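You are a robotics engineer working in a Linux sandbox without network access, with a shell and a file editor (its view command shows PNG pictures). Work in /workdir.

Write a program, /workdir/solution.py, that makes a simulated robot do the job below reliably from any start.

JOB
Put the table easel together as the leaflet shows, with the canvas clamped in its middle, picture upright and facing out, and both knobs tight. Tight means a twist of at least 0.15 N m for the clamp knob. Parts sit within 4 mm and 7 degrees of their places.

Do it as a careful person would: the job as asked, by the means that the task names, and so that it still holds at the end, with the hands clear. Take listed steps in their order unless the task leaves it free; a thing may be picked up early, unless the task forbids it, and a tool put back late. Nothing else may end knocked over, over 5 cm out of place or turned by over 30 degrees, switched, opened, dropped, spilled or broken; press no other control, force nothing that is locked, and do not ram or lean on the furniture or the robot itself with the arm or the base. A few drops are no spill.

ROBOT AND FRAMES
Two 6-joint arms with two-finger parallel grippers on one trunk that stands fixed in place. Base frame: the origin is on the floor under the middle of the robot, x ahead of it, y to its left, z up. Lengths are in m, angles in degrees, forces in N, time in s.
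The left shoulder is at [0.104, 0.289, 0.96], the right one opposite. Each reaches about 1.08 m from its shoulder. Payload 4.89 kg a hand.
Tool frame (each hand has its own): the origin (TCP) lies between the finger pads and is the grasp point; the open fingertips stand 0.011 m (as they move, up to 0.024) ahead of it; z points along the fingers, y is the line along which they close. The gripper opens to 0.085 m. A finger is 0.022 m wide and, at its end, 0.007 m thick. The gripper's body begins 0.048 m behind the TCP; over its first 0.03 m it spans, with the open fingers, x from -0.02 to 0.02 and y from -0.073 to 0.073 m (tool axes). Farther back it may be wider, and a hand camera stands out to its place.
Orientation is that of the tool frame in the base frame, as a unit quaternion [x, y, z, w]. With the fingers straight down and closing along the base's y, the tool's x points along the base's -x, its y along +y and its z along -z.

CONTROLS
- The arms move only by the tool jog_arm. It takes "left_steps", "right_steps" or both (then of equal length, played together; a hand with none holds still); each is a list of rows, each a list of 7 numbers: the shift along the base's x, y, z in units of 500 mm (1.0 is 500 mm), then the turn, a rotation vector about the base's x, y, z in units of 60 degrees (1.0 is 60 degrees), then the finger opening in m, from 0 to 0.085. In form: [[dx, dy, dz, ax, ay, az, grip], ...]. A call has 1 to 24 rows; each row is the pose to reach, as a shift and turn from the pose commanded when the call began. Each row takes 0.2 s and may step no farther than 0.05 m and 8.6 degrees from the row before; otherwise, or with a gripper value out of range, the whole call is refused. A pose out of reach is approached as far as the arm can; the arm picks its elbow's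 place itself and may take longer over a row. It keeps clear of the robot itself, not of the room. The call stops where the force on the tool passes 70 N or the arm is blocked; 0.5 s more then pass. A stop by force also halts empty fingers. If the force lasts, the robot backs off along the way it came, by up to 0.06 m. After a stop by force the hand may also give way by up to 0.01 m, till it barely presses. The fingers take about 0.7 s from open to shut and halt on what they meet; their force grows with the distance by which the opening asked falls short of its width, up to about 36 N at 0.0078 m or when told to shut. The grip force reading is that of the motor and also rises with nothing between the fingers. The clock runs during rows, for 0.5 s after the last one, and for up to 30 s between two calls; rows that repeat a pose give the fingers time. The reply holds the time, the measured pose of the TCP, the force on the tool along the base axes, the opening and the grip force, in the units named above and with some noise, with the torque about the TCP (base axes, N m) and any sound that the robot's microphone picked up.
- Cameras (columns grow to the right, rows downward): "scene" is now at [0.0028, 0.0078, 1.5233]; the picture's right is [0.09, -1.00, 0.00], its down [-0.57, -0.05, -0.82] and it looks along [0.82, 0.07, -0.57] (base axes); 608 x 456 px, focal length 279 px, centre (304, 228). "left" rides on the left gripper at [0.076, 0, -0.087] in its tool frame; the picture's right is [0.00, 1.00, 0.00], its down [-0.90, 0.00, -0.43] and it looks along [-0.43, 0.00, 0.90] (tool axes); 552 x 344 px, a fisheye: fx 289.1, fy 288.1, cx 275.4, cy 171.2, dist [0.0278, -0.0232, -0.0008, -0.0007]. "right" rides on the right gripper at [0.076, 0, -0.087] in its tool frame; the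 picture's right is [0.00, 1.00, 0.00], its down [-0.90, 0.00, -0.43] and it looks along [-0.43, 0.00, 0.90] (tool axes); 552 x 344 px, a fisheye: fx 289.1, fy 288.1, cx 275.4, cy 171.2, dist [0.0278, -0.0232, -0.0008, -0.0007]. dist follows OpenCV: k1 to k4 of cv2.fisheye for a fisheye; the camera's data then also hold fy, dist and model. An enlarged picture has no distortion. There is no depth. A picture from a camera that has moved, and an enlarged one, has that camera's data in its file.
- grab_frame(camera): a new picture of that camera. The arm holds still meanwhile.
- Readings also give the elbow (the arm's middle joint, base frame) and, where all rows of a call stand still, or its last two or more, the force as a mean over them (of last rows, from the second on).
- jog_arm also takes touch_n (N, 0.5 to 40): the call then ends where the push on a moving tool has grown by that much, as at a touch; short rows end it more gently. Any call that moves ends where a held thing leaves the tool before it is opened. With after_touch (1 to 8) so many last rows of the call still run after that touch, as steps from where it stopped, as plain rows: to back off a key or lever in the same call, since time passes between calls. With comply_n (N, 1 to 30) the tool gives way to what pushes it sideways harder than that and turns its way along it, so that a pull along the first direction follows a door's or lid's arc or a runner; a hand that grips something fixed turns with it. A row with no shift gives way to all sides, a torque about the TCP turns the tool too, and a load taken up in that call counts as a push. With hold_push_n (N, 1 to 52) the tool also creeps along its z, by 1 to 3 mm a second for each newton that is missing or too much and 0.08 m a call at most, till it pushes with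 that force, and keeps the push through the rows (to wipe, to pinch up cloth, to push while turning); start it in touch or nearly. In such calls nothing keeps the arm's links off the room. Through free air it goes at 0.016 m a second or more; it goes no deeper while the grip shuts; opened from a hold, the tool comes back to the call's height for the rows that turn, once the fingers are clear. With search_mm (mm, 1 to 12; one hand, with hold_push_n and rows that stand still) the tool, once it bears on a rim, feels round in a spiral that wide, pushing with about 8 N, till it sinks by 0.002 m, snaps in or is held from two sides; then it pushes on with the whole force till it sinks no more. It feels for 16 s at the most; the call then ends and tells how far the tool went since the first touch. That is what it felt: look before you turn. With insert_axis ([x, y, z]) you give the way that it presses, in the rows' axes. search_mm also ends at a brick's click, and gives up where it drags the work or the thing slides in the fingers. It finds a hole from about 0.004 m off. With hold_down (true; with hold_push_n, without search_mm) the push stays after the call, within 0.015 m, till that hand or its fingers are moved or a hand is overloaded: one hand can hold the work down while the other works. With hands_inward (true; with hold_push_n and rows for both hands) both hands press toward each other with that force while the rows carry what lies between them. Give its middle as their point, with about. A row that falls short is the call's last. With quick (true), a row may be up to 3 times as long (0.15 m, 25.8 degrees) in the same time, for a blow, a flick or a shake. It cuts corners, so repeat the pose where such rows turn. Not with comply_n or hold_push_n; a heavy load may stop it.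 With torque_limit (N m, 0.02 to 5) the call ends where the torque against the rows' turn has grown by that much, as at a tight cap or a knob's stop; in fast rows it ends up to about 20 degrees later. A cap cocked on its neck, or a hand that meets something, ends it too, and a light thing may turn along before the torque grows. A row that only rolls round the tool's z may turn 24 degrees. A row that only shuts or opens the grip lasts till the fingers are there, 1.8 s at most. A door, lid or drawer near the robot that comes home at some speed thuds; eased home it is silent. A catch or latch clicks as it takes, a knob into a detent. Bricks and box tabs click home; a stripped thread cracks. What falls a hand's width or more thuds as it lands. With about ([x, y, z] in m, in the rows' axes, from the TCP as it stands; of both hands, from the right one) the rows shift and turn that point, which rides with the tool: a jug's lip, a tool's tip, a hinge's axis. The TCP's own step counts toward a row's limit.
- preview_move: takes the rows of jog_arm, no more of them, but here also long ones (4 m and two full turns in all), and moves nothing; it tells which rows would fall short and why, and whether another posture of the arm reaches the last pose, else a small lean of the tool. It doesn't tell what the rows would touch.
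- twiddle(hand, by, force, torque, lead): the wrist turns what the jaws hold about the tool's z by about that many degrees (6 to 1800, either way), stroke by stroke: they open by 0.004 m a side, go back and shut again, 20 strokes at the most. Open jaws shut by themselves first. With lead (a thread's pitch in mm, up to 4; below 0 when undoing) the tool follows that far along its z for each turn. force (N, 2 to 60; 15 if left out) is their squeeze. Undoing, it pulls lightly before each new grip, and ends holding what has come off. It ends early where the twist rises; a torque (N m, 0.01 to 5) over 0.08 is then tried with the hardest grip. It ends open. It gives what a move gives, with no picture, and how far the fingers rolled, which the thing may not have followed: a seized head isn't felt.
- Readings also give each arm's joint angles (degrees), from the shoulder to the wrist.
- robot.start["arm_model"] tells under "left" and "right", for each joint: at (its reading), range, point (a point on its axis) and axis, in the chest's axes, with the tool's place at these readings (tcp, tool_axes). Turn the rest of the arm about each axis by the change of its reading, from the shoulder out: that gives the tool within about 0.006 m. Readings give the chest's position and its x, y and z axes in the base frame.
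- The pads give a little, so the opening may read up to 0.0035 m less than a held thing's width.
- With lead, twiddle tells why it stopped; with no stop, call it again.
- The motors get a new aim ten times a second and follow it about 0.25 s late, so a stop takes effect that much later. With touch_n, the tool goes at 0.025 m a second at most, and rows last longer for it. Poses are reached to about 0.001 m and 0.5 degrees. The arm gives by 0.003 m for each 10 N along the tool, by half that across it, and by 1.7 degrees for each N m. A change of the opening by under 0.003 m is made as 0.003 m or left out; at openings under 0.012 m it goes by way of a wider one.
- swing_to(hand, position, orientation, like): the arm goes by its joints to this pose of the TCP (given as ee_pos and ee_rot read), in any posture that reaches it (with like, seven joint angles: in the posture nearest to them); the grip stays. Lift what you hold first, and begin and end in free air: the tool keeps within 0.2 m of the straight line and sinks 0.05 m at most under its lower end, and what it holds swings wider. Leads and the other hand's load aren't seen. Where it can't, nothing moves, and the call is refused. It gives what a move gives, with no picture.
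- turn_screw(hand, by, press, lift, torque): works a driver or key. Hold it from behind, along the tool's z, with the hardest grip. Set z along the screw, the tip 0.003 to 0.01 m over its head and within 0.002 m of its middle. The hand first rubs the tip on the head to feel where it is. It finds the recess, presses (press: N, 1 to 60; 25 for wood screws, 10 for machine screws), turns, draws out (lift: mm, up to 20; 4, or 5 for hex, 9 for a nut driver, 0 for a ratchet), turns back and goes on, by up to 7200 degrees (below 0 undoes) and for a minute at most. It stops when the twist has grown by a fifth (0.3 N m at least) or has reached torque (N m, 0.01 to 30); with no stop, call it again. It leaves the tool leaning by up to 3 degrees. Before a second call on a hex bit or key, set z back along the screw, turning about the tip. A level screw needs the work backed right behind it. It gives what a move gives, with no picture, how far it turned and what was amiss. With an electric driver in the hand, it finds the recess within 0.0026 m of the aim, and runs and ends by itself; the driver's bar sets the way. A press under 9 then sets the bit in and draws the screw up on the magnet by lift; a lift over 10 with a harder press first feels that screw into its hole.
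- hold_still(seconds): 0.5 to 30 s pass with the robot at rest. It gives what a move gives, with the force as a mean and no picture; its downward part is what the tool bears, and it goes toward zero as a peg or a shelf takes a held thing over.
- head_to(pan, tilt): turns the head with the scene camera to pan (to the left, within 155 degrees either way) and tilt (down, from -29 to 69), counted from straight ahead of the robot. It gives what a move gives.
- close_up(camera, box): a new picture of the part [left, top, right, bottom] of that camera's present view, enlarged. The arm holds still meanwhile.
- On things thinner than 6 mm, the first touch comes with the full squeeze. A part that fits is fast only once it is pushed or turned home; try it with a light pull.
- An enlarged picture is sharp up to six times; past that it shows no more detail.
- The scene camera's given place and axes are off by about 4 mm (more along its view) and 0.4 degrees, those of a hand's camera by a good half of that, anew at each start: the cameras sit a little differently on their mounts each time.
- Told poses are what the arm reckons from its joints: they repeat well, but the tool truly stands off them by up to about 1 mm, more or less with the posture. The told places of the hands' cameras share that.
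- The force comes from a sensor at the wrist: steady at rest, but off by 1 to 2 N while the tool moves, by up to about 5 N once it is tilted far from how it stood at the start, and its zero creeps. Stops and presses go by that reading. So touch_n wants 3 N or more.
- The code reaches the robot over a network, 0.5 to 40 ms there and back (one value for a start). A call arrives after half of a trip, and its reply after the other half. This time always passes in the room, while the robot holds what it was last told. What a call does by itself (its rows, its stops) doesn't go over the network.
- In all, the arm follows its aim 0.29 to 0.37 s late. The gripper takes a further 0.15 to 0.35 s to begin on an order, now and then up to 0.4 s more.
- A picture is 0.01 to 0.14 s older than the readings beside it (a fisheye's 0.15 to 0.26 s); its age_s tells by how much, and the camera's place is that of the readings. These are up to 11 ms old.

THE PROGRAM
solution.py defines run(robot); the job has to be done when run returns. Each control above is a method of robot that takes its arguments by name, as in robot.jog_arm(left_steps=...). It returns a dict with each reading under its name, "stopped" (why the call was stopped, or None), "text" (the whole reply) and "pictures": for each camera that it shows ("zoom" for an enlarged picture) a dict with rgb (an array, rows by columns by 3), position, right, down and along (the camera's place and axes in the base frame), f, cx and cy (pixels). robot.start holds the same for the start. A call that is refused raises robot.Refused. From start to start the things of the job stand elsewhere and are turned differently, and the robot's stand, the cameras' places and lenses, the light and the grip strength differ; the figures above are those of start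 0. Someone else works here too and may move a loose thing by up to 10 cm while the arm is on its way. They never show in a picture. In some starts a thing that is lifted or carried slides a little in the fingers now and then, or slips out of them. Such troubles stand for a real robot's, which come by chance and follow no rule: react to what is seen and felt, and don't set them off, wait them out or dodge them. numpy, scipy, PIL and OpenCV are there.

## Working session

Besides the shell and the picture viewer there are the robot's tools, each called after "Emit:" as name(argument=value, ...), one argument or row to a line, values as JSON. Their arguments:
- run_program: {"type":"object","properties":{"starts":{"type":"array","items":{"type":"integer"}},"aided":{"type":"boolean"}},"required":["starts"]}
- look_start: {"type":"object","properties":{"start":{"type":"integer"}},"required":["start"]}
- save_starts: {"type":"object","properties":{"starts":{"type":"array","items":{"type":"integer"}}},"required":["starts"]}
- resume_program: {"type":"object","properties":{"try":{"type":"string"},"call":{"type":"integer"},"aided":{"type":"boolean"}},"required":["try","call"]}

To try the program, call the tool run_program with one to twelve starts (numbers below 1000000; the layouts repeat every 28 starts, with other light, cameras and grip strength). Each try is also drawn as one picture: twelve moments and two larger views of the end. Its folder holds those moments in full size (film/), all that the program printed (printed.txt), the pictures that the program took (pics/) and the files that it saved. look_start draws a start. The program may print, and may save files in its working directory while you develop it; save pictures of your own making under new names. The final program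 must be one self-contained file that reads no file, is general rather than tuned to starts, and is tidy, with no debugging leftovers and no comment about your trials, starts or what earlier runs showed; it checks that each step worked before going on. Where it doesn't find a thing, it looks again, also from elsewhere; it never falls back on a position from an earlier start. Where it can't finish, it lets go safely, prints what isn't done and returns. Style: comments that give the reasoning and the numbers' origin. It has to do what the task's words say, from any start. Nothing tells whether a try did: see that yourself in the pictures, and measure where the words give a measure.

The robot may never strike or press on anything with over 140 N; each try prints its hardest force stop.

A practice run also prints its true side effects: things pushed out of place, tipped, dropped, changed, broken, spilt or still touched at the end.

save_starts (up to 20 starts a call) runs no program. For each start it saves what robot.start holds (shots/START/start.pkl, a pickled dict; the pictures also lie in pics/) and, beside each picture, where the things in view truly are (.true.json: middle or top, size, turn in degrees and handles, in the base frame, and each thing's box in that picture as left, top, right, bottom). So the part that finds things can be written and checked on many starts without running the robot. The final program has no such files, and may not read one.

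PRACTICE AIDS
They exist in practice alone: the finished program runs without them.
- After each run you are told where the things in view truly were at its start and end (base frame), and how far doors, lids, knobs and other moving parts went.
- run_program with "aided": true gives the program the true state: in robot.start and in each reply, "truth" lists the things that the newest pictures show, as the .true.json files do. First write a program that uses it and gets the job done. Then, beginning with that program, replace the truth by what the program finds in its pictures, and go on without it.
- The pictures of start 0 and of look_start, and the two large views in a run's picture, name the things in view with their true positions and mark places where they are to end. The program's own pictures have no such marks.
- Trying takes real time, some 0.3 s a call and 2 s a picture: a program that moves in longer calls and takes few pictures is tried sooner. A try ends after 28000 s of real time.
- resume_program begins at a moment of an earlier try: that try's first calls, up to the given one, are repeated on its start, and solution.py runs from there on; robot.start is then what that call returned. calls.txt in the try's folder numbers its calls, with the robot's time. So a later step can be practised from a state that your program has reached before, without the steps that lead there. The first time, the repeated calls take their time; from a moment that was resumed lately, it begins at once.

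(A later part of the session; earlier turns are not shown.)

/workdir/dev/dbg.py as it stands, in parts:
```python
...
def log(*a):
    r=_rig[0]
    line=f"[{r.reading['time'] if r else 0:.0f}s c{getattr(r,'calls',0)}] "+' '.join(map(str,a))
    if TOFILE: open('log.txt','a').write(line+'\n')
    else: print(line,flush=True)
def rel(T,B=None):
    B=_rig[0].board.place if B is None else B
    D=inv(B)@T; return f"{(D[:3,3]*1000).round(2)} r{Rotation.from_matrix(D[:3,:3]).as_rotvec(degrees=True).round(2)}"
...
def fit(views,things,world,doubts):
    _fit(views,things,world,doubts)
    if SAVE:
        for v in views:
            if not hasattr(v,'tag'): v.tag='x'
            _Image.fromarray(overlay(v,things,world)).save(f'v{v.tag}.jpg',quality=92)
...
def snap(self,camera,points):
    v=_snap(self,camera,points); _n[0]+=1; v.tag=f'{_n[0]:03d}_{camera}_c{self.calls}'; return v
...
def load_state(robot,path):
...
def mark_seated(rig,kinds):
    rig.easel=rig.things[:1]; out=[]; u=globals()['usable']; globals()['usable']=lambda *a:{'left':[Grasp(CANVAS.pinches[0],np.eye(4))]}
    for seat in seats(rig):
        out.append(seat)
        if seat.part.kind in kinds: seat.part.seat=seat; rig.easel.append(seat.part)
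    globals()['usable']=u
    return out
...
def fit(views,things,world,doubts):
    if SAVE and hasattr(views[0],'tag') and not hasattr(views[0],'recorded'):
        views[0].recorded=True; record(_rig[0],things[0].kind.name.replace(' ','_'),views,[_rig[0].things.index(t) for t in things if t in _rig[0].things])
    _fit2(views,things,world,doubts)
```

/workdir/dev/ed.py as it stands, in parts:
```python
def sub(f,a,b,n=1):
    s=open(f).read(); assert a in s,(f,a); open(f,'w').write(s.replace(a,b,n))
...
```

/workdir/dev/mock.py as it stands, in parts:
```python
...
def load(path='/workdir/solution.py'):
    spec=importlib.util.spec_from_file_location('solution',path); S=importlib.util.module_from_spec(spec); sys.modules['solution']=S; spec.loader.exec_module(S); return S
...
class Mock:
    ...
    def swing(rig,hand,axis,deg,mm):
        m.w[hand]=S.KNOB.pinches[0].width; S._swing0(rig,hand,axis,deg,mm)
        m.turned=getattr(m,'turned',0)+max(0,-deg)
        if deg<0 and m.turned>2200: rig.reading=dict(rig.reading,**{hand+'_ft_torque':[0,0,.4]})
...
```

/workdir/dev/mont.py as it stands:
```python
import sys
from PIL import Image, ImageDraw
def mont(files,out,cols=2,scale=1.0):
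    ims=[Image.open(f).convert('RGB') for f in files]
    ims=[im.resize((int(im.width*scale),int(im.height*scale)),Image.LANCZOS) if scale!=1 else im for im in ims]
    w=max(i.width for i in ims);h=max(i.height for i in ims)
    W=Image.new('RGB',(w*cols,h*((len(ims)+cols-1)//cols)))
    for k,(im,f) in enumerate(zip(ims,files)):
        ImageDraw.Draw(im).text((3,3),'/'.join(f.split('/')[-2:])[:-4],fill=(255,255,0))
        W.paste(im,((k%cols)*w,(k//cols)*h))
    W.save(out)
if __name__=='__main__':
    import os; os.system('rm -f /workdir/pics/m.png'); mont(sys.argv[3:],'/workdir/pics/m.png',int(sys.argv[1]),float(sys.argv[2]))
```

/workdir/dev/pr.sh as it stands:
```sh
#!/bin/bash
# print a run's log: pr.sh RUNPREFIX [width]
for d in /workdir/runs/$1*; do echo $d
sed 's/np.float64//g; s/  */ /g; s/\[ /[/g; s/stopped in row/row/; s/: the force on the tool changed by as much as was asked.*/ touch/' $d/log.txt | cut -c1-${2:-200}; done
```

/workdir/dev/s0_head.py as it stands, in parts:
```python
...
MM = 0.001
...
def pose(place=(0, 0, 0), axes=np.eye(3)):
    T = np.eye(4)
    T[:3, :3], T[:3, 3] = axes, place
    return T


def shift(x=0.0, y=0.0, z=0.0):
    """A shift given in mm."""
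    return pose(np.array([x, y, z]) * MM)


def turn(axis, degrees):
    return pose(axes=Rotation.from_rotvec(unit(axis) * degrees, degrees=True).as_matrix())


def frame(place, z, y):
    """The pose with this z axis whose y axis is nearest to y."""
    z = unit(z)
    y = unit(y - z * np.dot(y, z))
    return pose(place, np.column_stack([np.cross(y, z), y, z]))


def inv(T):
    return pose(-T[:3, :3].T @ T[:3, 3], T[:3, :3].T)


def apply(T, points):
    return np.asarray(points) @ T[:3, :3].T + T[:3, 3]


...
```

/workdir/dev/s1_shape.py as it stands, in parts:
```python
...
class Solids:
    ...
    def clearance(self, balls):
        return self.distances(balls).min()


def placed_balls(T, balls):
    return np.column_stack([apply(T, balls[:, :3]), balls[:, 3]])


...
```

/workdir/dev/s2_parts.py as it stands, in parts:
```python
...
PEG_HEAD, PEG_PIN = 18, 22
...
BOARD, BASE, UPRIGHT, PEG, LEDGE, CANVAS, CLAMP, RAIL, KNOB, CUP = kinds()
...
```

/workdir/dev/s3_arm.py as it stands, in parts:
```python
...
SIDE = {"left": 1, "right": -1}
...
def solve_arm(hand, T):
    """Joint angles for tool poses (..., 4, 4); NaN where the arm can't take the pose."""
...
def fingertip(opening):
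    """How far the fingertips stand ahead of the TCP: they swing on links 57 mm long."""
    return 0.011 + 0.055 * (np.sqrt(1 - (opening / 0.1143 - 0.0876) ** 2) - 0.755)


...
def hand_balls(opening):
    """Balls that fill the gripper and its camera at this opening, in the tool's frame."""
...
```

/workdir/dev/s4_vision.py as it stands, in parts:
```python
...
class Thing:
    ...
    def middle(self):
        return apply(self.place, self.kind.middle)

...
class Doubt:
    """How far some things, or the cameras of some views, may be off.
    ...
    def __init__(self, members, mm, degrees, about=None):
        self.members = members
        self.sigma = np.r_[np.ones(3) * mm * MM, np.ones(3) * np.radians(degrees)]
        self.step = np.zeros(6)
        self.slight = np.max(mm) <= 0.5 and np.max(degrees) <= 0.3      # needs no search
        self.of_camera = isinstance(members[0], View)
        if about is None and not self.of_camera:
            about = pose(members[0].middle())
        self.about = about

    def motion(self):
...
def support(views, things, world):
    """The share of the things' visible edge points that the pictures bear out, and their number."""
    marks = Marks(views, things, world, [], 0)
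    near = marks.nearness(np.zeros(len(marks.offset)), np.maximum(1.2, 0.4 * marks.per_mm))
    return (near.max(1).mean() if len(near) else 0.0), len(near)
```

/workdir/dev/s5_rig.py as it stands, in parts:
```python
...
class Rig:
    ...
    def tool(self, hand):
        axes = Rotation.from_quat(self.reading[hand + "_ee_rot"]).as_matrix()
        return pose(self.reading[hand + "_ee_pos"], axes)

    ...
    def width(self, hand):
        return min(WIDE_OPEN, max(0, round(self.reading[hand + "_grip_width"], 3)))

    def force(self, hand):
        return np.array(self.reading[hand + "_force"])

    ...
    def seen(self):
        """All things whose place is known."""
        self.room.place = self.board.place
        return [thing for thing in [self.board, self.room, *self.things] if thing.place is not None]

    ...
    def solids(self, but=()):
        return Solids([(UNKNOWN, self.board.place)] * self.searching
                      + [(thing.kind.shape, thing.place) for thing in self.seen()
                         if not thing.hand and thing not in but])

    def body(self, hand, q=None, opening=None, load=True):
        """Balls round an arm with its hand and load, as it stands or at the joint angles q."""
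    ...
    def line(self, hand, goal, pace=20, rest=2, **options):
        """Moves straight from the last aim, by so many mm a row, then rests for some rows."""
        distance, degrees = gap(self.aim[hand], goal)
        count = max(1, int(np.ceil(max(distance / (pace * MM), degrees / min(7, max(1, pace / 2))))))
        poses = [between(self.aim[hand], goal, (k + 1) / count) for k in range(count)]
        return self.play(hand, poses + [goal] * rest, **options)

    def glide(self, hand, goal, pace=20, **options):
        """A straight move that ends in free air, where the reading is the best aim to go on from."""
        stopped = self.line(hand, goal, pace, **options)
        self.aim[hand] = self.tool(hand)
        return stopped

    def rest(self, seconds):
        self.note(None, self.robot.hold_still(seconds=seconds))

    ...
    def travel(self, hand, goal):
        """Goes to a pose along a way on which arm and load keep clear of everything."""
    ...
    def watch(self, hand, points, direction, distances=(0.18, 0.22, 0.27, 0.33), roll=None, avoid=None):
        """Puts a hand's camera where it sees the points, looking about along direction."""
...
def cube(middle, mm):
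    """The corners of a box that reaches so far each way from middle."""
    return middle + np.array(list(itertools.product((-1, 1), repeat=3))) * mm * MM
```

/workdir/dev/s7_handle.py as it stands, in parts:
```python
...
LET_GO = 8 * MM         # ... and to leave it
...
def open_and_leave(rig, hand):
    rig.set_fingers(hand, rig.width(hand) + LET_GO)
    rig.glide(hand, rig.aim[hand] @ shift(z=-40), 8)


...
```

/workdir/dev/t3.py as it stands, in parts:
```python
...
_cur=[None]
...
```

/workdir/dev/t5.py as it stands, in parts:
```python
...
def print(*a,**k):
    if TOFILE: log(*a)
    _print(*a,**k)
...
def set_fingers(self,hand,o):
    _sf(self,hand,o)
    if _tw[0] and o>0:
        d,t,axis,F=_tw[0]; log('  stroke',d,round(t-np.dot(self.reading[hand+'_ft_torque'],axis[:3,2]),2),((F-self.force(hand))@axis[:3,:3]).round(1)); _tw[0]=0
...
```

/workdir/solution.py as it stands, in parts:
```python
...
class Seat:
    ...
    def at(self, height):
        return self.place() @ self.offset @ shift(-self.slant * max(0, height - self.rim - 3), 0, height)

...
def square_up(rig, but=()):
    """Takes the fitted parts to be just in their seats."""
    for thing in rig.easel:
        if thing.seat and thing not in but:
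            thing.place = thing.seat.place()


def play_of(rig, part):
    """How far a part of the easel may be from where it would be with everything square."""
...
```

```bash
cd /workdir/dev; for s in 56 58 60 65 68; do ./pr.sh 021_start$s 130 | grep -E "DONE|\] seat" | sed 's/ cpu.*//' | paste - - | cut -c1-140; echo; done; ./pr.sh 021_start59 170 | awk '/state1.pkl/{f=1} f' | head -50
```

```text
[197s c82] seat [0.36 0.22 0.76] r[0.18 0.37 0.2 ] True	[197s c82] DONE upright
[264s c116] seat [0.68 0.16 0.52] r[-0.13 0.46 0.37] True	[264s c116] DONE upright
[322s c146] seat [-0.15 -0. -0. ] r[-0.37 -0.61 0.06] True	[322s c146] DONE peg
[382s c176] seat [-0.1 0.47 0.12] r[0.94 -2.61 -0.32] True	[382s c176] DONE peg
[544s c245] seat [0.05 0.03 -0.34] r[-0.04 -3.84 -0. ] True	[544s c245] DONE ledge
[600s c277] seat [-0.34 0.01 -0.21] r[0.12 0.23 -0.7 ] True	[600s c277] DONE canvas
[730s c338] seat [-0.2 0.12 -1.34] r[0.01 -0.55 0.55] True	[730s c338] DONE clamp
[857s c400] seat [-0.29 0.03 0.32] r[0.05 -0.29 -0.17] True	[857s c400] DONE top rail
[1278s c577] seat [0.11 -0.05 0.59] r[-0.11 -0.03 2.25] True	[1278s c577] DONE knob

[217s c96] seat [0.63 0.28 0.77] r[-0.07 0.44 0.17] True	[217s c96] DONE upright
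[294s c130] seat [0.53 0.06 0.54] r[-0.06 0.54 -0.15] True	[294s c130] DONE upright
[397s c183] seat [-0.42 0.57 -0.11] r[-0.36 -1.33 -0.08] True	[397s c183] DONE peg
[451s c211] seat [-0.35 0.42 0.01] r[0.43 -2.67 -0.06] True	[451s c211] DONE peg
[602s c276] seat [0.46 0.35 -0.5 ] r[-0.03 -4.36 0.22] True	[602s c276] DONE ledge
[659s c308] seat [-0.58 0.23 -0.01] r[0.2 1.35 -0.61] True	[659s c308] DONE canvas
[743s c351] seat [-0.47 0.41 -1.3 ] r[0.14 -0.41 0.29] True	[743s c351] DONE clamp
[864s c410] seat [0.79 0.28 0.28] r[0. -0.44 0.46] True	[864s c410] DONE top rail
[1149s c538] seat [-0.68 -0.21 0.41] r[0.04 -0.16 1.25] True	[1149s c538] DONE knob
[1702s c785] seat [-1.42 -0.05 0.92] r[0.19 -0.88 2.01] True	[1702s c785] DONE knob
[1758s c820] seat [-0.43 -0.28 -1.4 ] r[-0.02 0.02 -0.07] True	[1758s c820] DONE cup

[223s c90] seat [0.14 0.2 -0.27] r[-0.1 0.59 0.61] True	[223s c90] DONE upright
[286s c123] seat [0.64 0.09 0.7 ] r[0.01 0.57 0.39] True	[286s c123] DONE upright
[367s c163] seat [0.07 0.09 0.21] r[0.16 -1.96 -0.17] True	[367s c163] DONE peg
[423s c191] seat [-0.1 0.24 0.26] r[-0.21 -2.86 -0.27] True	[423s c191] DONE peg
[571s c258] seat [0.02 0.16 -0.31] r[-0.07 -3.65 0.01] True	[571s c258] DONE ledge
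[629s c290] seat [-0.86 1.24 -0.71] r[0.18 0.36 -0.54] True	[629s c290] DONE canvas
[774s c355] seat [-0.15 0.31 -1.43] r[0.04 0.43 0.56] True	[774s c355] DONE clamp
[886s c410] seat [-0.01 0.21 0.16] r[-0.01 -0.16 -0.11] True	[886s c410] DONE top rail
[1211s c549] seat [0.15 -0.22 0.79] r[0.11 -0.04 1.6 ] True	[1211s c549] DONE knob
[1778s c878] seat [-0.17 -0.23 0.98] r[0.13 -1.51 1.65] False	[1908s c934] seat [0.94 -5.45 1.2 ] r[0.91 0.01 0.36] False
[1963s c958] seat [-0.15 0.34 1.08] r[-0.26 -0.13 3.27] True	[1963s c958] DONE knob
[2019s c992] seat [-0.46 -0.5 -1.34] r[-0. -0.01 0. ] True	[2019s c992] DONE cup

[170s c74] seat [0.22 -0.01 0.72] r[-0.2 0.62 0.38] True	[170s c74] DONE upright
[229s c107] seat [0.44 0.09 0.53] r[-0.06 0.63 0.66] True	[229s c107] DONE upright
[282s c137] seat [-0.39 0.07 -0.01] r[0.64 -2.01 -0.13] True	[282s c137] DONE peg
[337s c167] seat [-0.31 0.11 0.05] r[-0.26 -2.32 0.25] True	[337s c167] DONE peg
[499s c236] seat [0.43 0.53 -0.15] r[0.05 -4.23 0.22] True	[499s c236] DONE ledge
[556s c267] seat [-0.69 0.46 0.28] r[0.38 2.49 -0.91] True	[556s c267] DONE canvas

[178s c78] seat [0.23 -0.05 0.61] r[-0.06 0.58 0.44] True	[178s c78] DONE upright
[252s c111] seat [0.66 0.36 0.6 ] r[0.02 0.42 0.26] True	[252s c111] DONE upright
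[308s c138] seat [-0.07 0.44 -0. ] r[-0.74 -2.1 -0.09] True	[308s c138] DONE peg
[418s c192] seat [-0.16 0.07 0.06] r[-0.56 -2.23 0.22] True	[418s c192] DONE peg
[566s c258] seat [0.17 -0.23 -0.26] r[-0.01 -3.84 0.06] True	[566s c258] DONE ledge
[659s c299] seat [-0.47 -0.43 0.75] r[0.19 -0.05 0.42] True	[659s c299] DONE canvas
[755s c347] seat [-0.67 -0.56 -1.22] r[-0.03 -0.3 0.04] True	[755s c347] DONE clamp
[879s c409] seat [0.5 0.72 0.19] r[0.02 -0.46 0.57] True	[879s c409] DONE top rail
[1347s c629] seat [-0.12 0.84 0.95] r[-0.49 0.3 1. ] True	[1347s c629] DONE knob
[1712s c789] seat [0.06 0.71 0.92] r[-0.45 0.13 0.94] True	[1712s c789] DONE knob
[1762s c817] seat [-0.44 -0.52 -1.52] r[-0.05 -0.13 0. ] True	[1762s c817] DONE cup

[279s c129] saved state1.pkl
[279s c129] == usable peg {'left': [0.3, 0.5, 0.7, 1.42, 1.49], 'right': [0.3, 0.5, 0.7, 0.87, 0.91, 0.93]} 0.1s
[279s c129] pick ('left', 0.014, '[4.36 -2.52 30.78] r[-42.81 -159.78 -5.64]', array([0., 0., 1.]), 'skew', 0, 'passes', 0) 0.1s
[294s c136] see_lying True [-120.8 -49.99 26.76] r[0.17 -0.19 0.12]
[300s c139] take True left 0.014 29.9 [-0.13 0. 0.06] r[-0. 0.25 -0. ]
[315s c146] carry [-0.1 0.35 29.95] r[-0.11 -0.06 0.09] F[-1.16 -0.8 2.03] T[0.11 -0.3 -0. ]
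[320s c150] see_held 0.76 [(0.89, 66.0), (0.58, 46.0), (0.0, 0.0)] grasp [4.06 -0.09 30.54] r[-0.14 -165.64 1.2 ]
[320s c150] joint [-0.01 0.38 31.51] r[0.37 0.44 0.11] F[-1.04 -0.89 1.85] T[0.13 -0.28 -0. ] ['[0.12 -54.68 -39.84] r[0.01 0.41 0.34]']
[323s c151] carry [-0.56 0.37 29.81] r[0.37 -0.07 0.12] F[-0.48 -0.59 1.54] T[0.09 -0.18 0.01]
[324s c152] carry [0.52 -0.31 24.92] r[-0.13 -0.07 -0.03] F[-0.85 -0.59 1.88] T[0.09 -0.24 0.02]
[324s c153] STOP jog_arm row 11 (left hand) touch
[327s c153] slide [0.5 0.47 20.54] r[-0.13 -0.07 -0.03] F[-1.29 -0.29 1.5 ] T[0.12 -0.23 0. ]
[327s c153] Setback: the peg didn't go in.
[331s c155] slide [0.15 -0.78 29.83] r[-0.13 -0.07 -0.03] F[-0.99 -0.69 1.55] T[0.11 -0.25 -0.01]
[331s c155] == usable peg {'left': [0.3, 0.5, 0.7, 1.4, 1.47], 'right': [0.3, 0.5, 0.7, 0.87, 0.91, 0.94]} 0.1s
[339s c158] carry [-0.15 0.42 29.78] r[-0.13 -0.07 -0.03] F[-1.29 -1.09 2.11] T[0.16 -0.31 -0.01]
[345s c162] see_held 0.87 [(0.83, 70.0), (0.94, 36.0), (0.0, 0.0)] grasp [5.21 -0.04 30.84] r[-0.08 -163.96 0.66]
[345s c162] joint [-0.12 0.16 29.93] r[-0.54 -1.78 0.36] F[-0.76 -0.49 2. ] T[0.09 -0.24 0.01] ['[0.15 -54.47 -40.06] r[0.34 0.44 0.38]']
[347s c163] carry [0.39 -0.18 29.93] r[0.09 -0.03 0.15] F[-0.65 -1.19 1.41] T[0.17 -0.2 -0.02]
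[348s c164] carry [0.2 -0.71 24.82] r[0.09 -0.03 0.15] F[-0.89 -1.1 1.57] T[0.17 -0.25 -0.02]
[348s c165] STOP jog_arm row 10 (left hand) touch
[351s c165] slide [0.17 0.21 20.44] r[0.17 -0.03 0.07] F[-0.68 -0.49 1.51] T[0.09 -0.28 -0. ]
[351s c165] Setback: the peg didn't go in.
[355s c167] slide [-0.27 -0.38 29.61] r[0.09 -0.03 0.15] F[-1.01 -1. 1.14] T[0.13 -0.25 -0.03]
[355s c167] == usable peg {'left': [0.3, 0.5, 0.7, 1.42, 1.49], 'right': [0.3, 0.5, 0.7, 0.86, 0.89, 0.93]} 0.1s
[363s c170] carry [0.41 -0.21 30.18] r[-0.26 0.22 -0.48] F[-1. -1. 1.65] T[0.15 -0.26 -0.01]
[369s c174] see_held 0.88 [(0.84, 67.0), (0.95, 37.0), (0.0, 0.0)] grasp [5.48 -0.28 30.54] r[-0.03 -163.64 0.34]
[369s c174] joint [0.36 -0.39 30.52] r[-0.52 -0.1 -0.76] F[-0.93 -1.19 1.77] T[0.17 -0.26 -0.03] ['[0.13 -54.55 -40.08] r[0.03 0.45 0.4 ]']
[371s c175] carry [0.08 -0.03 29.9 ] r[0.19 0.06 0.34] F[-0.94 -1.49 1.87] T[0.2 -0.26 -0.03]
[372s c176] carry [-0.3 -0.2 25.25] r[-0.16 0.06 -0.13] F[-1.34 -0.99 1.8 ] T[0.14 -0.31 -0.01]
[372s c177] STOP jog_arm row 10 (left hand) touch
[375s c177] slide [0.09 0.26 20.85] r[0. 0.06 -0.14] F[-0.33 -0.49 1.26] T[0.1 -0.24 -0.01]
[375s c177] Setback: the peg didn't go in.
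[379s c179] slide [-0.82 -0.48 29.84] r[0. 0.06 -0.14] F[-0.87 -0.99 1.47] T[0.15 -0.23 -0.03]
[388s c183] STOP jog_arm row 18 (left hand) touch
[396s c185] set_down [-44.5 -171.36 8.09] r[7.04 -72.45 11.31]
[411s c190] best_fit peg 2 1 2 0.63 [-45.8 -171.43 3.74] r[9.66 -88.52 11.09]
[411s c190] confirm peg True
[411s c190] == usable peg {'left': [0.3, 0.5, 0.7, 1.41, 1.47], 'right': [0.3, 0.5, 0.7, 0.87, 0.9, 0.94]} 0.1s
[411s c190] Setback: no grasp for the peg.
[431s c196] best_fit peg 2 1 2 0.75 [-46.02 -172.89 7.43] r[9.29 -89.9 10.48]
[431s c196] confirm peg True
[431s c196] == usable peg {'left': [0.3, 0.5, 0.7, 1.41, 1.47], 'right': [0.3, 0.5, 0.7, 0.87, 0.9, 0.94]} 0.1s
[431s c196] Setback: no grasp for the peg.
[472s c202] best_fit peg 2 1 2 0.76 [-45.85 -173.29 7. ] r[9.2 -89.91 10.38]
[472s c202] confirm peg True
[472s c202] == usable peg {'left': [0.3, 0.5, 0.7, 1.41, 1.47], 'right': [0.3, 0.5, 0.7, 0.87, 0.9, 0.94]} 0.0s
[472s c202] Setback: no grasp for the peg.
[501s c208] best_fit peg 2 1 2 0.77 [-45.87 -172.82 7.07] r[9.25 -89.8 10.46]
[501s c208] confirm peg True
```

```bash
cd /workdir/dev; sed -n 440,452p /workdir/runs/021_start58/calls.txt | cut -c1-160; cat t6.py; cat ed.py; cat build.py
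```

```text
440 924.4 s close_up
441 926.2 s jog_arm
442 927.2 s jog_arm
443 930.7 s jog_arm
444 932.7 s jog_arm
445 938.0 s jog_arm
446 940.3 s jog_arm
447 941.6 s jog_arm
448 943.6 s jog_arm
449 944.7 s jog_arm
450 946.9 s jog_arm
451 947.8 s jog_arm
452 951.1 s jog_arm
def run(robot):
    t=_time.time()
    rig=load_state(robot,'/workdir/runs/017_start0/over8.pkl'); rig.aim={h:rig.tool(h) for h in SIDE}
    seat=[s for s in mark_seated(rig,(UPRIGHT,RAIL)) if s.part.hand][0]; _cur[0]=seat; square_up(rig)
    part=seat.part; hand='left'; R=seat.at(0)[:3,:3]
    rig.rest(0.5)
    rig.park('right')
    part.grasp=part.grasp.turned(turn(Z,-60)); part.place=rig.tool(hand)@inv(part.grasp.tool)
    seat.sight=(0.15,1,0.0); seat.looks=[20,18]
    line_up(rig,seat)
    for k in range(3):
        carry(rig,part,seat.at(16),2); slide(rig,seat,16,0.5,3)
        if seat.height()<13: break
        slide(rig,seat,seat.height()-17,2,20); look_at_joint(rig,seat)
    look_at_joint(rig,seat)
    axis=seat.at(0); g=seat.grasps[0]
    def yaw(): return np.degrees(np.arctan2(*(inv(axis)@rig.aim[hand])[1::-1,2]))
    def spin(deg,dz=0,pace=8,**o):
        n=int(np.ceil(abs(deg)/pace)); A=rig.aim[hand]
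        return rig.play(hand,[axis@turn(Z,deg*k/n)@shift(z=dz*k/n)@inv(axis)@A for k in [*range(1,n+1),n]],**o)
    def peek():
        views,doubts=views_of(rig,hand,cube(apply(axis,(0,0,0.012)),30)); square_up(rig)
        fit(views,[*seat.mates,part],rig.seen(),[play_of(rig,seat.mates[0]),Doubt([part],(1.5,1.5,2),(1,1,.01),part.place),*doubts]); square_up(rig,seat.mates)
        log('peek',rel(part.place,seat.at(0)),rel(seat.at(0),axis),[np.round(support([v],[part],rig.seen()),2) for v in views])
    lo,hi=-65,35
    spin(lo-yaw(),-0.2,4); log('spin',where(seat))
    part.hand=None; rig.set_fingers(hand,0.036); log('open',ft(rig,hand,R))
    rig.park('right')
    span=hi-lo; h=6.55; base=None; after=0
    def rows(poses):
        A=rig.aim[hand]; return [[*((T-A)[:3,3]/0.5).tolist(),*(rotation_between(A,T)/60).tolist(),0.036] for T in poses]
    for s in range(40):
        now=yaw()
        rig.play(hand,[axis@turn(Z,a)@shift(z=max(h,0))@g.tool for a in [*np.linspace(now,hi,int(abs(hi-now)/8.4)+2)[1:],hi]])
        if s==0:
            for roll in (0,):
                P=[axis@turn(Z,a)@shift(z=25)@g.tool for a in range(35,76,4)]
                r=robot.preview_move(left_steps=rows(P)); log({k:v for k,v in r.items() if k!='pictures'}); log([solve_arm(hand,T).round(0).tolist() for T in P])
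        part.place=axis@shift(z=max(h,0))
        if h<1.2: peek()
        rig.set_fingers(hand,0)
        if h>1.0: spin(-span,-span/360,8.4)
        else:
            out=[]; oth=[]
            for k in range(20):
                spin(-5,-5/360 if h>0 else 0,5); out.append((np.array(rig.reading[hand+'_ft_torque'])@R)[2]); oth.append((rig.force(hand)@R)[2])
            out=np.array(out); base=out if base is None else base
            log('stepped',round(h,2),(out-base).round(2).tolist(),'Fz',np.round(oth[::4],1).tolist(),rig.reading['left_grasp_force'])
            if (out-base).max()>0.25: after+=1
        h-=span/360; c=ft(rig,hand,R)
        rig.set_fingers(hand,0.036)
        if h<1: log(c,'|',ft(rig,hand,R))
        if after==3: break
    peek()
    log(rig.spent,_time.time()-t,_time.process_time())
def sub(f,a,b,n=1):
    s=open(f).read(); assert a in s,(f,a); open(f,'w').write(s.replace(a,b,n))
def cut(f,a,b,new):
    s=open(f).read(); i=s.index(a); j=s.index(b,i) if b else len(s); open(f,'w').write(s[:i]+new+s[j:])
import sys,glob
parts=sorted(glob.glob('/workdir/dev/s[0-9]*_*.py'))+['/workdir/dev/'+f for f in sys.argv[1:]]
open('/workdir/solution.py','w').write(''.join(open(p).read() for p in parts))
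```

```bash
cd /workdir/dev; cat > t7.py <<'EOF'
def setup7(robot):
    rig=load_state(robot,'/workdir/runs/021_start58/state7.pkl'); rig.aim={h:rig.tool(h) for h in SIDE}; rig.opening={h:rig.width(h) for h in SIDE}
    ss=mark_seated(rig,(UPRIGHT,PEG,LEDGE,CANVAS,CLAMP,RAIL)); seat=ss[8]; _cur[0]=seat; square_up(rig); seat.part.place=seat.at(-0.15)
    return rig,ss,seat
def measure(rig,ss,tag):
    pegs=[s.part for s in ss[2:4]]; ledge=ss[4].part; ups=[s.part for s in ss[:2]]; base=rig.things[0]
    view=rig.snap('right',np.vstack([cube(p.middle(),32) for p in pegs]))
    things=[base,*ups,ledge,*pegs]; keep=[(t,t.place) for t in rig.things if t not in pegs]
    ds=[Doubt([view],0.5,0.1),play_of(rig,base),*[play_of(rig,u) for u in ups],Doubt([ledge],1,(0.5,3,0.5)),*[Doubt([p],(0.5,0.5,3),(2,2,.01),p.place) for p in pegs]]
    fit([view],things,rig.seen(),ds)
    tr=[np.round(np.array(t['middle'])*1000,1).tolist() for t in rig.truth if t['name']=='ledge peg']
    log('M',tag,[rel(s.part.place,s.place()) for s in ss[2:5]],np.round(support([view],pegs,rig.seen()),2),'base',rel(base.place),tr)
    for t,p in keep: t.place=p
def run(robot):
    rig,ss,seat=setup7(robot); hand='left'; knob=seat.part; axis=seat.place()
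    grasp=seat.grasps[2]; low,high=-75,55
    avoid=np.vstack([rig.body(hand,solve_arm(hand,axis@turn(Z,a)@grasp.tool)) for a in range(low,high+1,10)])
    rig.watch('right',np.vstack([apply(s.place(),[(0,0,.003),(0,0,.018),(-.006,0,.01)]) for s in ss[2:4]]),(0.6,0.7,0.05),avoid=avoid)
    measure(rig,ss,'start')
    for k in range(2): rig.rest(30)
    measure(rig,ss,'60 s')
    opening=grasp.pinch.width+LET_GO; height=6.65
    rig.set_fingers(hand,opening)
    rig.travel(hand,axis@shift(z=height)@grasp.tool@shift(z=-40)); rig.glide(hand,axis@shift(z=height)@grasp.tool,5)
    for k in range(4):
        rig.set_fingers(hand,0); rig.set_fingers(hand,opening)
    measure(rig,ss,'4 grips')
    yaw=0
    for k in range(8):
        swing(rig,hand,axis,high-yaw,0)
        if k<3: measure(rig,ss,'back')
        rig.set_fingers(hand,0)
        if k<3: measure(rig,ss,'shut')
        swing(rig,hand,axis,low-high,(low-high)/360); yaw=low
        if k<3: measure(rig,ss,'swung')
        rig.set_fingers(hand,opening); measure(rig,ss,'open')
EOF
python3 build.py dbg.py t3.py t5.py t7.py
```

```text
(no output)
```

Emit:
resume_program(
  try="021_start58",
  call=448,
  aided=true,
)

```text
start 58: the program crashed; ended at 951 s after 3 calls; force stops 0; side effects: none; picture: runs/022_start58/film.png
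truly, at the start (base frame, m): easel upright middle [0.785, 0.406, 0.757], turned -90.0 degrees; ledge peg middle [0.665, 0.251, 0.768], turned -90.0 degrees; easel upright middle [0.785, 0.346, 0.757], turned -90.0 degrees; ledge peg middle [0.665, 0.151, 0.768], turned -90.0 degrees; easel ledge middle [0.755, 0.477, 0.753], turned 0.0 degrees; painted canvas middle [0.895, -0.079, 0.807], turned -90.0 degrees; canvas clamp middle [0.769, -0.083, 0.75], turned -90.0 degrees; easel top rail middle [0.755, 0.566, 0.748], turned 0.0 degrees; rinsing cup middle [0.835, -0.055, 0.763], turned -163.0 degrees; clamp knob middle [0.695, 0.051, 0.75], turned 75.0 degrees; manikin hand middle [0.755, -0.284, 0.764], turned -90.0 degrees; manikin forearm middle [0.755, -0.349, 0.77], turned -90.0 degrees; manikin waist middle [0.673, -0.379, 0.751], turned -90.0 degrees; manikin hips middle [0.855, -0.274, 0.777], turned -90.0 degrees; manikin thigh middle [0.855, -0.351, 0.788], turned -90.0 degrees; easel base middle [0.822, 0.201, 0.776], turned -90.0 degrees
truly, at the end (base frame, m): easel upright middle [0.856, 0.255, 0.916], turned -90.0 degrees; ledge peg middle [0.836, 0.255, 0.845], turned -96.0 degrees; easel upright middle [0.857, 0.144, 0.916], turned -90.0 degrees; ledge peg middle [0.837, 0.144, 0.845], turned -96.0 degrees; easel ledge middle [0.839, 0.2, 0.863], turned -90.0 degrees; painted canvas middle [0.844, 0.199, 0.933], turned -90.0 degrees; canvas clamp middle [0.864, 0.199, 1.0], turned -90.0 degrees; easel top rail middle [0.882, 0.2, 1.044], turned -90.0 degrees; rinsing cup middle [0.835, -0.055, 0.763], turned -163.0 degrees; clamp knob middle [0.884, 0.144, 1.064], turned 11.0 degrees; clamp knob middle [0.938, -0.104, 0.75], turned -164.0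 degrees; easel base middle [0.821, 0.2, 0.776], turned -90.0 degrees; easel parts board middle [0.785, 0.201, 0.75], turned -90.0 degrees; easel leaflet middle [1.056, 0.412, 0.863], turned -90.0 degrees
Traceback (most recent call last):
  File "solution.py", line 2319, in run
    measure(rig,ss,'start')
    ~~~~~~~^^^^^^^^^^^^^^^^
  File "solution.py", line 2311, in measure
    tr=[np.round(np.array(t['middle'])*1000,1).tolist() for t in rig.truth if t['name']=='ledge peg']
                          ~^^^^^^^^^^
KeyError: 'middle'
```

```bash
cd /workdir/dev; python3 -c "
import json; t=json.load(open('/workdir/shots/2/pics/000_scene.true.json')); print(t if isinstance(t,dict) and len(str(t))<600 else str(t)[:700])"; python3 mont.py 1 1 /workdir/runs/022_start58/v0*
```

```text
{'time_s': 0.0, 'things': [{'name': 'easel upright', 'centre': [0.785, 0.406, 0.757], 'size': [0.022, 0.014, 0.3], 'yaw': -90.0, 'tilt': 90, 'foot_top_z': [0.75, 0.764], 'box': [198, 261, 231, 318]}, {'name': 'ledge peg', 'centre': [0.665, 0.251, 0.768], 'size': [0.014, 0.014, 0.04], 'yaw': -90.0, 'tilt': 0, 'foot_top_z': [0.748, 0.788], 'box': [248, 305, 253, 312]}, {'name': 'easel upright', 'centre': [0.785, 0.346, 0.757], 'size': [0.022, 0.014, 0.3], 'yaw': -90.0, 'tilt': 90, 'foot_top_z': [0.75, 0.764], 'box': [216, 259, 246, 320]}, {'name': 'ledge peg', 'centre': [0.665, 0.151, 0.768], 'size': [0.014, 0.014, 0.04], 'yaw': -90.0, 'tilt': 0, 'foot_top_z': [0.748, 0.788], 'box': [279, 308,
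```

View /workdir/pics/m.png

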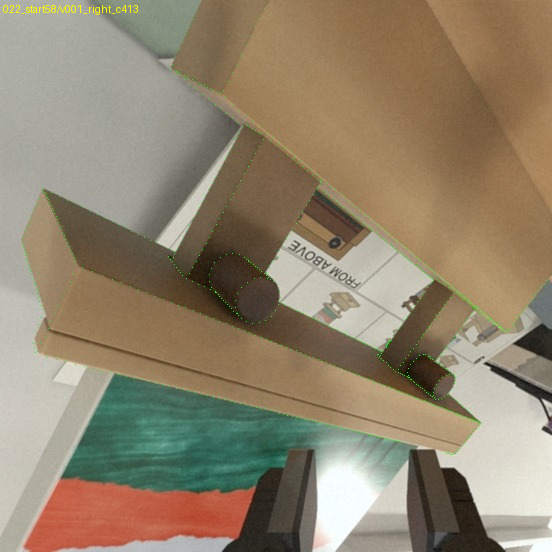

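```bash
cd /workdir/dev; sed -i "s/t\['middle'\]/t['centre']/" t7.py; python3 build.py dbg.py t3.py t5.py t7.py
```

```text
(no output)
```

Emit:
resume_program(
  try="021_start58",
  call=448,
  aided=true,
)

```text
start 58: the program crashed; ended at 1131 s after 70 calls; force stops 0; side effects: none; picture: runs/023_start58/film.png
truly, at the start (base frame, m): easel upright middle [0.785, 0.406, 0.757], turned -90.0 degrees; ledge peg middle [0.665, 0.251, 0.768], turned -90.0 degrees; easel upright middle [0.785, 0.346, 0.757], turned -90.0 degrees; ledge peg middle [0.665, 0.151, 0.768], turned -90.0 degrees; easel ledge middle [0.755, 0.477, 0.753], turned 0.0 degrees; painted canvas middle [0.895, -0.079, 0.807], turned -90.0 degrees; canvas clamp middle [0.769, -0.083, 0.75], turned -90.0 degrees; easel top rail middle [0.755, 0.566, 0.748], turned 0.0 degrees; rinsing cup middle [0.835, -0.055, 0.763], turned -163.0 degrees; clamp knob middle [0.695, 0.051, 0.75], turned 75.0 degrees; manikin hand middle [0.755, -0.284, 0.764], turned -90.0 degrees; manikin forearm middle [0.755, -0.349, 0.77], turned -90.0 degrees; manikin waist middle [0.673, -0.379, 0.751], turned -90.0 degrees; manikin hips middle [0.855, -0.274, 0.777], turned -90.0 degrees; manikin thigh middle [0.855, -0.351, 0.788], turned -90.0 degrees; easel base middle [0.822, 0.201, 0.776], turned -90.0 degrees
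truly, at the end (base frame, m): easel upright middle [0.856, 0.255, 0.916], turned -90.0 degrees; ledge peg middle [0.834, 0.255, 0.846], turned -95.0 degrees; easel upright middle [0.857, 0.144, 0.916], turned -90.0 degrees; ledge peg middle [0.834, 0.145, 0.846], turned -95.0 degrees; easel ledge middle [0.839, 0.2, 0.863], turned -90.0 degrees; painted canvas middle [0.844, 0.2, 0.933], turned -90.0 degrees; canvas clamp middle [0.864, 0.199, 1.0], turned -90.0 degrees; easel top rail middle [0.881, 0.2, 1.044], turned -90.0 degrees; rinsing cup middle [0.835, -0.055, 0.763], turned -163.0 degrees; clamp knob middle [0.883, 0.144, 1.061], turned 41.0 degrees; clamp knob middle [0.938, -0.104, 0.75], turned -164.0 degrees; easel base middle [0.821, 0.2, 0.776], turned -90.0 degrees; easel parts board middle [0.785, 0.201, 0.75], turned -90.0 degrees; easel leaflet middle [1.056, 0.412, 0.863], turned -90.0 degrees
Traceback (most recent call last):
  File "solution.py", line 2336, in run
    rig.set_fingers(hand,opening); measure(rig,ss,'open')
                                   ~~~~~~~^^^^^^^^^^^^^^^
  File "solution.py", line 2312, in measure
    log('M',tag,[rel(s.part.place,s.place()) for s in ss[2:5]],np.round(support([view],pegs,rig.seen()),2),'base',rel(base.place),tr)
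                 ~~~^^^^^^^^^^^^^^^^^^^^^^^^
  File "solution.py", line 2157, in rel
    D=inv(B)@T; return f"{(D[:3,3]*1000).round(2)} r{Rotation.from_matrix(D[:3,:3]).as_rotvec(degrees=True).round(2)}"
                                                     ~~~~~~~~~~~~~~~~~~~~^^^^^^^^^^
  File "scipy/spatial/transform/_rotation.pyx", line 1143, in scipy.spatial.transform._rotation.Rotation.from_matrix
ValueError: Non-positive determinant (left-handed or null coordinate frame) in rotation matrix 0: [[ 0.  0. -0.]
 [ 0.  0. -0.]
 [-0. -0.  0.]].
```

```bash
cd /workdir/dev; ./pr.sh 023 260
```

```text
/workdir/runs/023_start58
[951s c413] M start ['[0.04 0.25 1.02] r[-2.7 -2.87 0.41]', '[-0.24 0.15 1.23] r[-0.72 -2.24 0.03]', '[0.97 -0.11 -0.34] r[-0.26 0.86 -0.24]'] [0.68 104. ] base [-0.07 -1.24 -0.23] r[0.03 -0.13 0.52] [[836.0, 255.0, 845.0], [837.0, 144.0, 845.0]]
[1013s c416] M 60 s ['[0.25 0.48 0.5 ] r[-2.67 -3.42 0.43]', '[-0.14 0.49 0.99] r[-1.07 -2.89 0.07]', '[0.93 -0.14 -0.32] r[-0.28 0.88 -0.22]'] [0.69 104. ] base [-0. -1.3 -0.23] r[0.04 -0.13 0.57] [[836.0, 255.0, 845.0], [837.0, 144.0, 845.0]]
[1034s c431] M 4 grips ['[0.26 0.6 0.25] r[-3.19 -3.27 0.29]', '[-0.1 0.76 1.08] r[-1.31 -3.16 0.07]', '[1.12 -0.1 -0.38] r[-0.13 0.9 -0.37]'] [0.74 104. ] base [-0.09 -1.29 -0.23] r[0.03 -0.13 0.52] [[836.0, 255.0, 845.0], [837.0, 145.0, 845.0]]
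[1037s c433] M back ['[0.26 0.91 -0.42] r[-3.86 -3.38 0.35]', '[-0.05 0.98 0.88] r[-1.49 -3.3 0.1 ]', '[0.99 -0.25 -0.44] r[-0.14 0.8 -0.11]'] [0.73 96. ] base [0.11 -1.37 -0.2 ] r[0.02 -0.1 0.5 ] [[836.0, 255.0, 845.0], [837.0, 145.0, 845.0]]
[1039s c435] M shut ['[0.1 0.73 0.14] r[-3.8 -3.38 0.02]', '[-0.12 1.11 0.91] r[-1.69 -3.52 0.08]', '[0.93 0. -0.5 ] r[0.09 0.87 -0.29]'] [0.75 99. ] base [-0.02 -1.21 -0.2 ] r[0.02 -0.1 0.48] [[836.0, 255.0, 845.0], [836.0, 145.0, 845.0]]
[1044s c437] M swung ['[0.28 1.3 -0.22] r[-3.46 -4.34 0.5 ]', '[-0.14 1.54 0.65] r[-2.27 -3.65 0.17]', '[0.65 -0.31 -0.55] r[-0.19 0.57 -0.63]'] [0.76 97. ] base [0. -1.38 -0.2 ] r[0.03 -0.1 0.54] [[836.0, 255.0, 845.0], [836.0, 144.0, 846.0]]
[1046s c438] stroke -130 0.04 [0.1 0.1 0.1]
[1046s c439] M open ['[0.54 1.34 -0.52] r[-3.56 -3.88 0.52]', '[0.13 1.74 0.61] r[-2.44 -3.47 0.19]', '[0.93 -0.1 -0.36] r[-0.21 0.83 -0.42]'] [0.77 94. ] base [-0.06 -1.31 -0.23] r[0.03 -0.13 0.5 ] [[836.0, 255.0, 845.0], [836.0, 144.0, 846.0]]
[1051s c441] M back ['[0.47 1.52 -0.85] r[-4.17 -4.23 0.57]', '[0.12 1.91 0.46] r[-2.51 -3.55 0.19]', '[0.91 -0.21 -0.47] r[-0.19 0.78 -0.15]'] [0.76 92. ] base [0.06 -1.25 -0.2 ] r[0.01 -0.1 0.45] [[836.0, 255.0, 845.0], [836.0, 144.0, 846.0]]
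[1054s c443] M shut ['[0.3 1.33 -0.42] r[-4.14 -3.94 0.29]', '[0.07 2.13 0.56] r[-2.62 -3.48 0.2 ]', '[0.93 0.16 -0.49] r[0.03 0.76 -0.22]'] [0.76 96. ] base [-0.08 -1.19 -0.2 ] r[0.01 -0.1 0.41] [[836.0, 255.0, 845.0], [836.0, 145.0, 845.0]]
[1058s c445] M swung ['[0.34 1.52 0.03] r[-3.62 -4.08 0.42]', '[0.13 2.43 0.7 ] r[-2.3 -3.61 0.26]', '[0.66 0.16 -0.44] r[-0.04 0.61 -0.6 ]'] [0.79 94. ] base [-0.02 -1.33 -0.22] r[0.02 -0.12 0.56] [[836.0, 255.0, 846.0], [835.0, 145.0, 846.0]]
[1060s c446] stroke -130 0.02 [0.3 0.4 0.1]
[1060s c447] M open ['[0.34 1.73 -0.37] r[-3.85 -4.02 0.49]', '[-0.03 2.65 0.76] r[-2.01 -3.82 0.28]', '[0.72 0.18 -0.63] r[-0.12 0.61 -0.41]'] [0.79 90. ] base [0.08 -1.29 -0.18] r[0.03 -0.08 0.54] [[835.0, 255.0, 846.0], [836.0, 145.0, 846.0]]
[1065s c449] M back ['[0.43 2.03 -0.99] r[-4.44 -3.82 0.58]', '[0.05 3.02 0.61] r[-1.69 -3.54 0.38]', '[0.9 0.22 -0.51] r[-0.15 0.67 -0.08]'] [0.77 86. ] base [0.03 -1.22 -0.2 ] r[0.02 -0.1 0.5 ] [[835.0, 255.0, 846.0], [836.0, 145.0, 846.0]]
[1068s c451] M shut ['[0.31 1.81 -0.49] r[-4.36 -3.99 0.31]', '[0.02 3.3 0.48] r[-1.96 -3.22 0.39]', '[0.85 0.44 -0.56] r[0.05 0.73 -0.23]'] [0.77 92. ] base [-0.08 -1.24 -0.2 ] r[0.01 -0.1 0.45] [[835.0, 255.0, 846.0], [835.0, 145.0, 846.0]]
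[1072s c453] M swung ['[0.29 2.1 -0.61] r[-4.31 -4.38 0.61]', '[-0.04 3.56 0.49] r[-1.93 -3.72 0.43]', '[0.54 0.12 -0.68] r[-0.17 0.5 -0.57]'] [0.8 91. ] base [0.06 -1.33 -0.18] r[0.03 -0.08 0.54] [[835.0, 255.0, 846.0], [835.0, 145.0, 846.0]]
[1075s c454] stroke -130 0.03 [0.8 0.7 0.5]
[1075s c455] M open ['[0.49 2.2 -0.81] r[-3.81 -3.74 0.69]', '[0.05 3.8 0.38] r[-1.64 -3.16 0.52]', '[0.9 0.34 -0.47] r[-0.25 0.74 -0.35]'] [0.81 74. ] base [-0.04 -1.33 -0.23] r[0.04 -0.12 0.53] [[835.0, 255.0, 846.0], [836.0, 145.0, 846.0]]
[1086s c459] stroke -130 0.01 [0.7 0.7 0.2]
[1086s c460] M open ['[0.45 2.4 -0.66] r[-3.6 -3.75 0.71]', '[-0.04 3.92 0.54] r[-1.42 -3.21 0.53]', '[0.76 0.36 -0.5 ] r[-0.2 0.84 -0.4 ]'] [0. 0.] base [-0.06 -1.33 -0.23] r[0.03 -0.13 0.57] [[835.0, 255.0, 846.0], [835.0, 145.0, 846.0]]
[1098s c464] stroke -130 0.0 [-0.1 0.4 0.1]
[1098s c465] M open ['[0.42 2.63 -0.55] r[-3.4 -3.74 0.74]', '[-0.16 4.09 1.2 ] r[-1.12 -3.24 0.57]', '[0.81 0.52 -0.51] r[-0.2 0.78 -0.35]'] [0. 0.] base [-0.07 -1.27 -0.23] r[0.03 -0.13 0.52] [[835.0, 255.0, 846.0], [835.0, 145.0, 846.0]]
[1109s c469] stroke -130 0.04 [-0.3 0. 0. ]
[1109s c470] M open ['[0.42 2.74 -1.01] r[-3.11 -3.46 0.68]', '[-0.27 4.2 1.38] r[-1.25 -3.15 0.56]', '[1.21 0.74 -0.92] r[-0.18 0.91 -0.12]'] [0. 0.] base [-0.16 -1.35 -0.19] r[0.04 -0.09 0.46] [[834.0, 255.0, 846.0], [835.0, 145.0, 846.0]]
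[1120s c474] stroke -130 0.04 [-0.2 0.6 -0.1]
[1120s c475] M open ['[0.38 2.73 -0.74] r[-2.78 -3.38 0.53]', '[-0.35 4.23 1.94] r[-0.73 -3.08 0.55]', '[0. -0.02 -0.01] r[0.01 -0. 0. ]'] [0. 0.] base [0.3 -1.29 -0.19] r[0.03 -0.09 0.28] [[834.0, 255.0, 846.0], [834.0, 145.0, 846.0]]
[1131s c479] stroke -130 0.01 [-0.3 0.5 1. ]
```

```bash
cd /workdir/dev; cat > /tmp/e.py <<'EOF'
from ed import *
sub('s4_vision.py','''        if about is None and not self.of_camera:
            about = pose(members[0].middle())
        self.about = about
''','''        if not self.of_camera:
            about = pose(members[0].middle()) if about is None else about
            self.about = frame(about[:3, 3], about[:3, 2], about[:3, 1])    # rid of rounding errors
''')
EOF
PYTHONPATH=. python3 /tmp/e.py
python3 - <<'EOF'
s=open('/workdir/dev/t7.py').read()
s=s[:s.index('def run(')]
s+='''
def run(robot):
    rig,ss,seat=setup7(robot); hand='left'; knob=seat.part; axis=seat.place()
    grasp=seat.grasps[2]; low,high=-75,55
    pegtools=[s.place()@frame((-0.009,0,PEG_HEAD*MM),-Z,Y)@turn(Z,180)@pose(-fingertip(0)*Z) for s in ss[2:4]]
    log([solve_arm(hand,T).round(0) for T in pegtools],[rig.solids(but=[s.part for s in ss[2:4]]).clearance(placed_balls(T,hand_balls(0))) for T in pegtools])
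    avoid=np.vstack([rig.body(hand,solve_arm(hand,T)) for T in [axis@turn(Z,a)@grasp.tool for a in range(low,high+1,10)]+pegtools])
    rig.watch('right',np.vstack([apply(s.place(),[(0,0,.003),(0,0,.018),(-.006,0,.01)]) for s in ss[2:4]]),(0.3,0.9,0.1),avoid=avoid)
    measure(rig,ss,'start')
    opening=grasp.pinch.width+LET_GO; height=6.65
    def come():
        rig.set_fingers(hand,opening)
        rig.travel(hand,axis@shift(z=height)@grasp.tool@shift(z=-40)); rig.glide(hand,axis@shift(z=height)@grasp.tool,5)
    come()
    rig.set_fingers(hand,0); measure(rig,ss,'shut')
    for k in range(2): rig.rest(30); measure(rig,ss,'held 30 s')
    open_and_leave(rig,hand); rig.set_fingers(hand,0)
    for k,T in enumerate(pegtools):
        rig.travel(hand,T@shift(z=-25)); rig.glide(hand,T@shift(z=-8),5); F0=rig.force(hand); out=[]
        if k==0:
            for d in np.arange(-7,4,0.7):
                rig.line(hand,T@shift(z=d),1); f=(rig.force(hand)-F0)@T[:3,:3]; out.append((round((inv(T)@rig.tool(hand))[2,3]*1000,1),f.round(1).tolist()))
                if f[2]<-6: break
            log(out)
        else:
            rig.line(hand,T@shift(z=4),0.7,touch_n=5); log(rel(rig.tool(hand),T),(rig.force(hand)-F0)@T[:3,:3])
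        measure(rig,ss,'pressed'); rig.snap(hand,cube(ss[2+k].part.middle(),40))
        rig.glide(hand,T@shift(z=-25)); measure(rig,ss,'left')
    come(); yaw=0
    for k in range(6):
        swing(rig,hand,axis,high-yaw,0)
        rig.set_fingers(hand,0)
        swing(rig,hand,axis,low-high,(low-high)/360); yaw=low
        rig.set_fingers(hand,opening); measure(rig,ss,'open')
'''
s=s.replace("(0.5,0.5,3),(2,2,.01)","(0.3,0.3,3),(0.7,2,.01)").replace("keep=[(t,t.place) for t in rig.things if t not in pegs]","keep=[(t,t.place) for t in rig.things]")
open('/workdir/dev/t7.py','w').write(s)
EOF
python3 build.py dbg.py t3.py t5.py t7.py
```

```text
(no output)
```

Emit:
resume_program(
  try="021_start58",
  call=448,
  aided=true,
)

```text
start 58: the program crashed; ended at 944 s after 0 calls; force stops 0; side effects: none; picture: runs/024_start58/film.png
truly, at the start (base frame, m): easel upright middle [0.785, 0.406, 0.757], turned -90.0 degrees; ledge peg middle [0.665, 0.251, 0.768], turned -90.0 degrees; easel upright middle [0.785, 0.346, 0.757], turned -90.0 degrees; ledge peg middle [0.665, 0.151, 0.768], turned -90.0 degrees; easel ledge middle [0.755, 0.477, 0.753], turned 0.0 degrees; painted canvas middle [0.895, -0.079, 0.807], turned -90.0 degrees; canvas clamp middle [0.769, -0.083, 0.75], turned -90.0 degrees; easel top rail middle [0.755, 0.566, 0.748], turned 0.0 degrees; rinsing cup middle [0.835, -0.055, 0.763], turned -163.0 degrees; clamp knob middle [0.695, 0.051, 0.75], turned 75.0 degrees; manikin hand middle [0.755, -0.284, 0.764], turned -90.0 degrees; manikin forearm middle [0.755, -0.349, 0.77], turned -90.0 degrees; manikin waist middle [0.673, -0.379, 0.751], turned -90.0 degrees; manikin hips middle [0.855, -0.274, 0.777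], turned -90.0 degrees; manikin thigh middle [0.855, -0.351, 0.788], turned -90.0 degrees; easel base middle [0.822, 0.201, 0.776], turned -90.0 degrees
truly, at the end (base frame, m): easel upright middle [0.856, 0.255, 0.916], turned -90.0 degrees; ledge peg middle [0.836, 0.255, 0.845], turned -96.0 degrees; easel upright middle [0.857, 0.144, 0.916], turned -90.0 degrees; ledge peg middle [0.837, 0.144, 0.845], turned -96.0 degrees; easel ledge middle [0.839, 0.2, 0.863], turned -90.0 degrees; painted canvas middle [0.844, 0.199, 0.933], turned -90.0 degrees; canvas clamp middle [0.864, 0.199, 1.0], turned -90.0 degrees; easel top rail middle [0.882, 0.2, 1.044], turned -90.0 degrees; rinsing cup middle [0.835, -0.055, 0.763], turned -163.0 degrees; clamp knob middle [0.884, 0.144, 1.064], turned 11.0 degrees; clamp knob middle [0.938, -0.104, 0.75], turned -164.0 degrees; easel base middle [0.821, 0.2, 0.776], turned -90.0 degrees; easel parts board middle [0.785, 0.201, 0.75], turned -90.0 degrees; manikin waist middle [0.673, -0.379, 0.751], turned -90.0 degrees; easel leaflet middle [1.056, 0.412, 0.863], turned -90.0 degrees; manikin upper arm middle [0.755, -0.414, 0.776], turned -90.0 degrees
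Traceback (most recent call last):
  File "solution.py", line 2321, in run
    rig.watch('right',np.vstack([apply(s.place(),[(0,0,.003),(0,0,.018),(-.006,0,.01)]) for s in ss[2:4]]),(0.3,0.9,0.1),avoid=avoid)
    ~~~~~~~~~^^^^^^^^^^^^^^^^^^^^^^^^^^^^^^^^^^^^^^^^^^^^^^^^^^^^^^^^^^^^^^^^^^^^^^^^^^^^^^^^^^^^^^^^^^^^^^^^^^^^^^^^^^^^^^^^^^^^^^^^
  File "solution.py", line 980, in watch
    raise Short(f"no place for the {hand} camera")
<run_path>.Short: no place for the right camera
```

```bash
cd /workdir/dev; ./pr.sh 024 460
```

```text
/workdir/runs/024_start58
[944s c410] [array([nan, nan, nan, nan, nan, nan]), array([nan, nan, nan, nan, nan, nan])] [(0.0049999999999999385), (0.0049999999999999385)]
```

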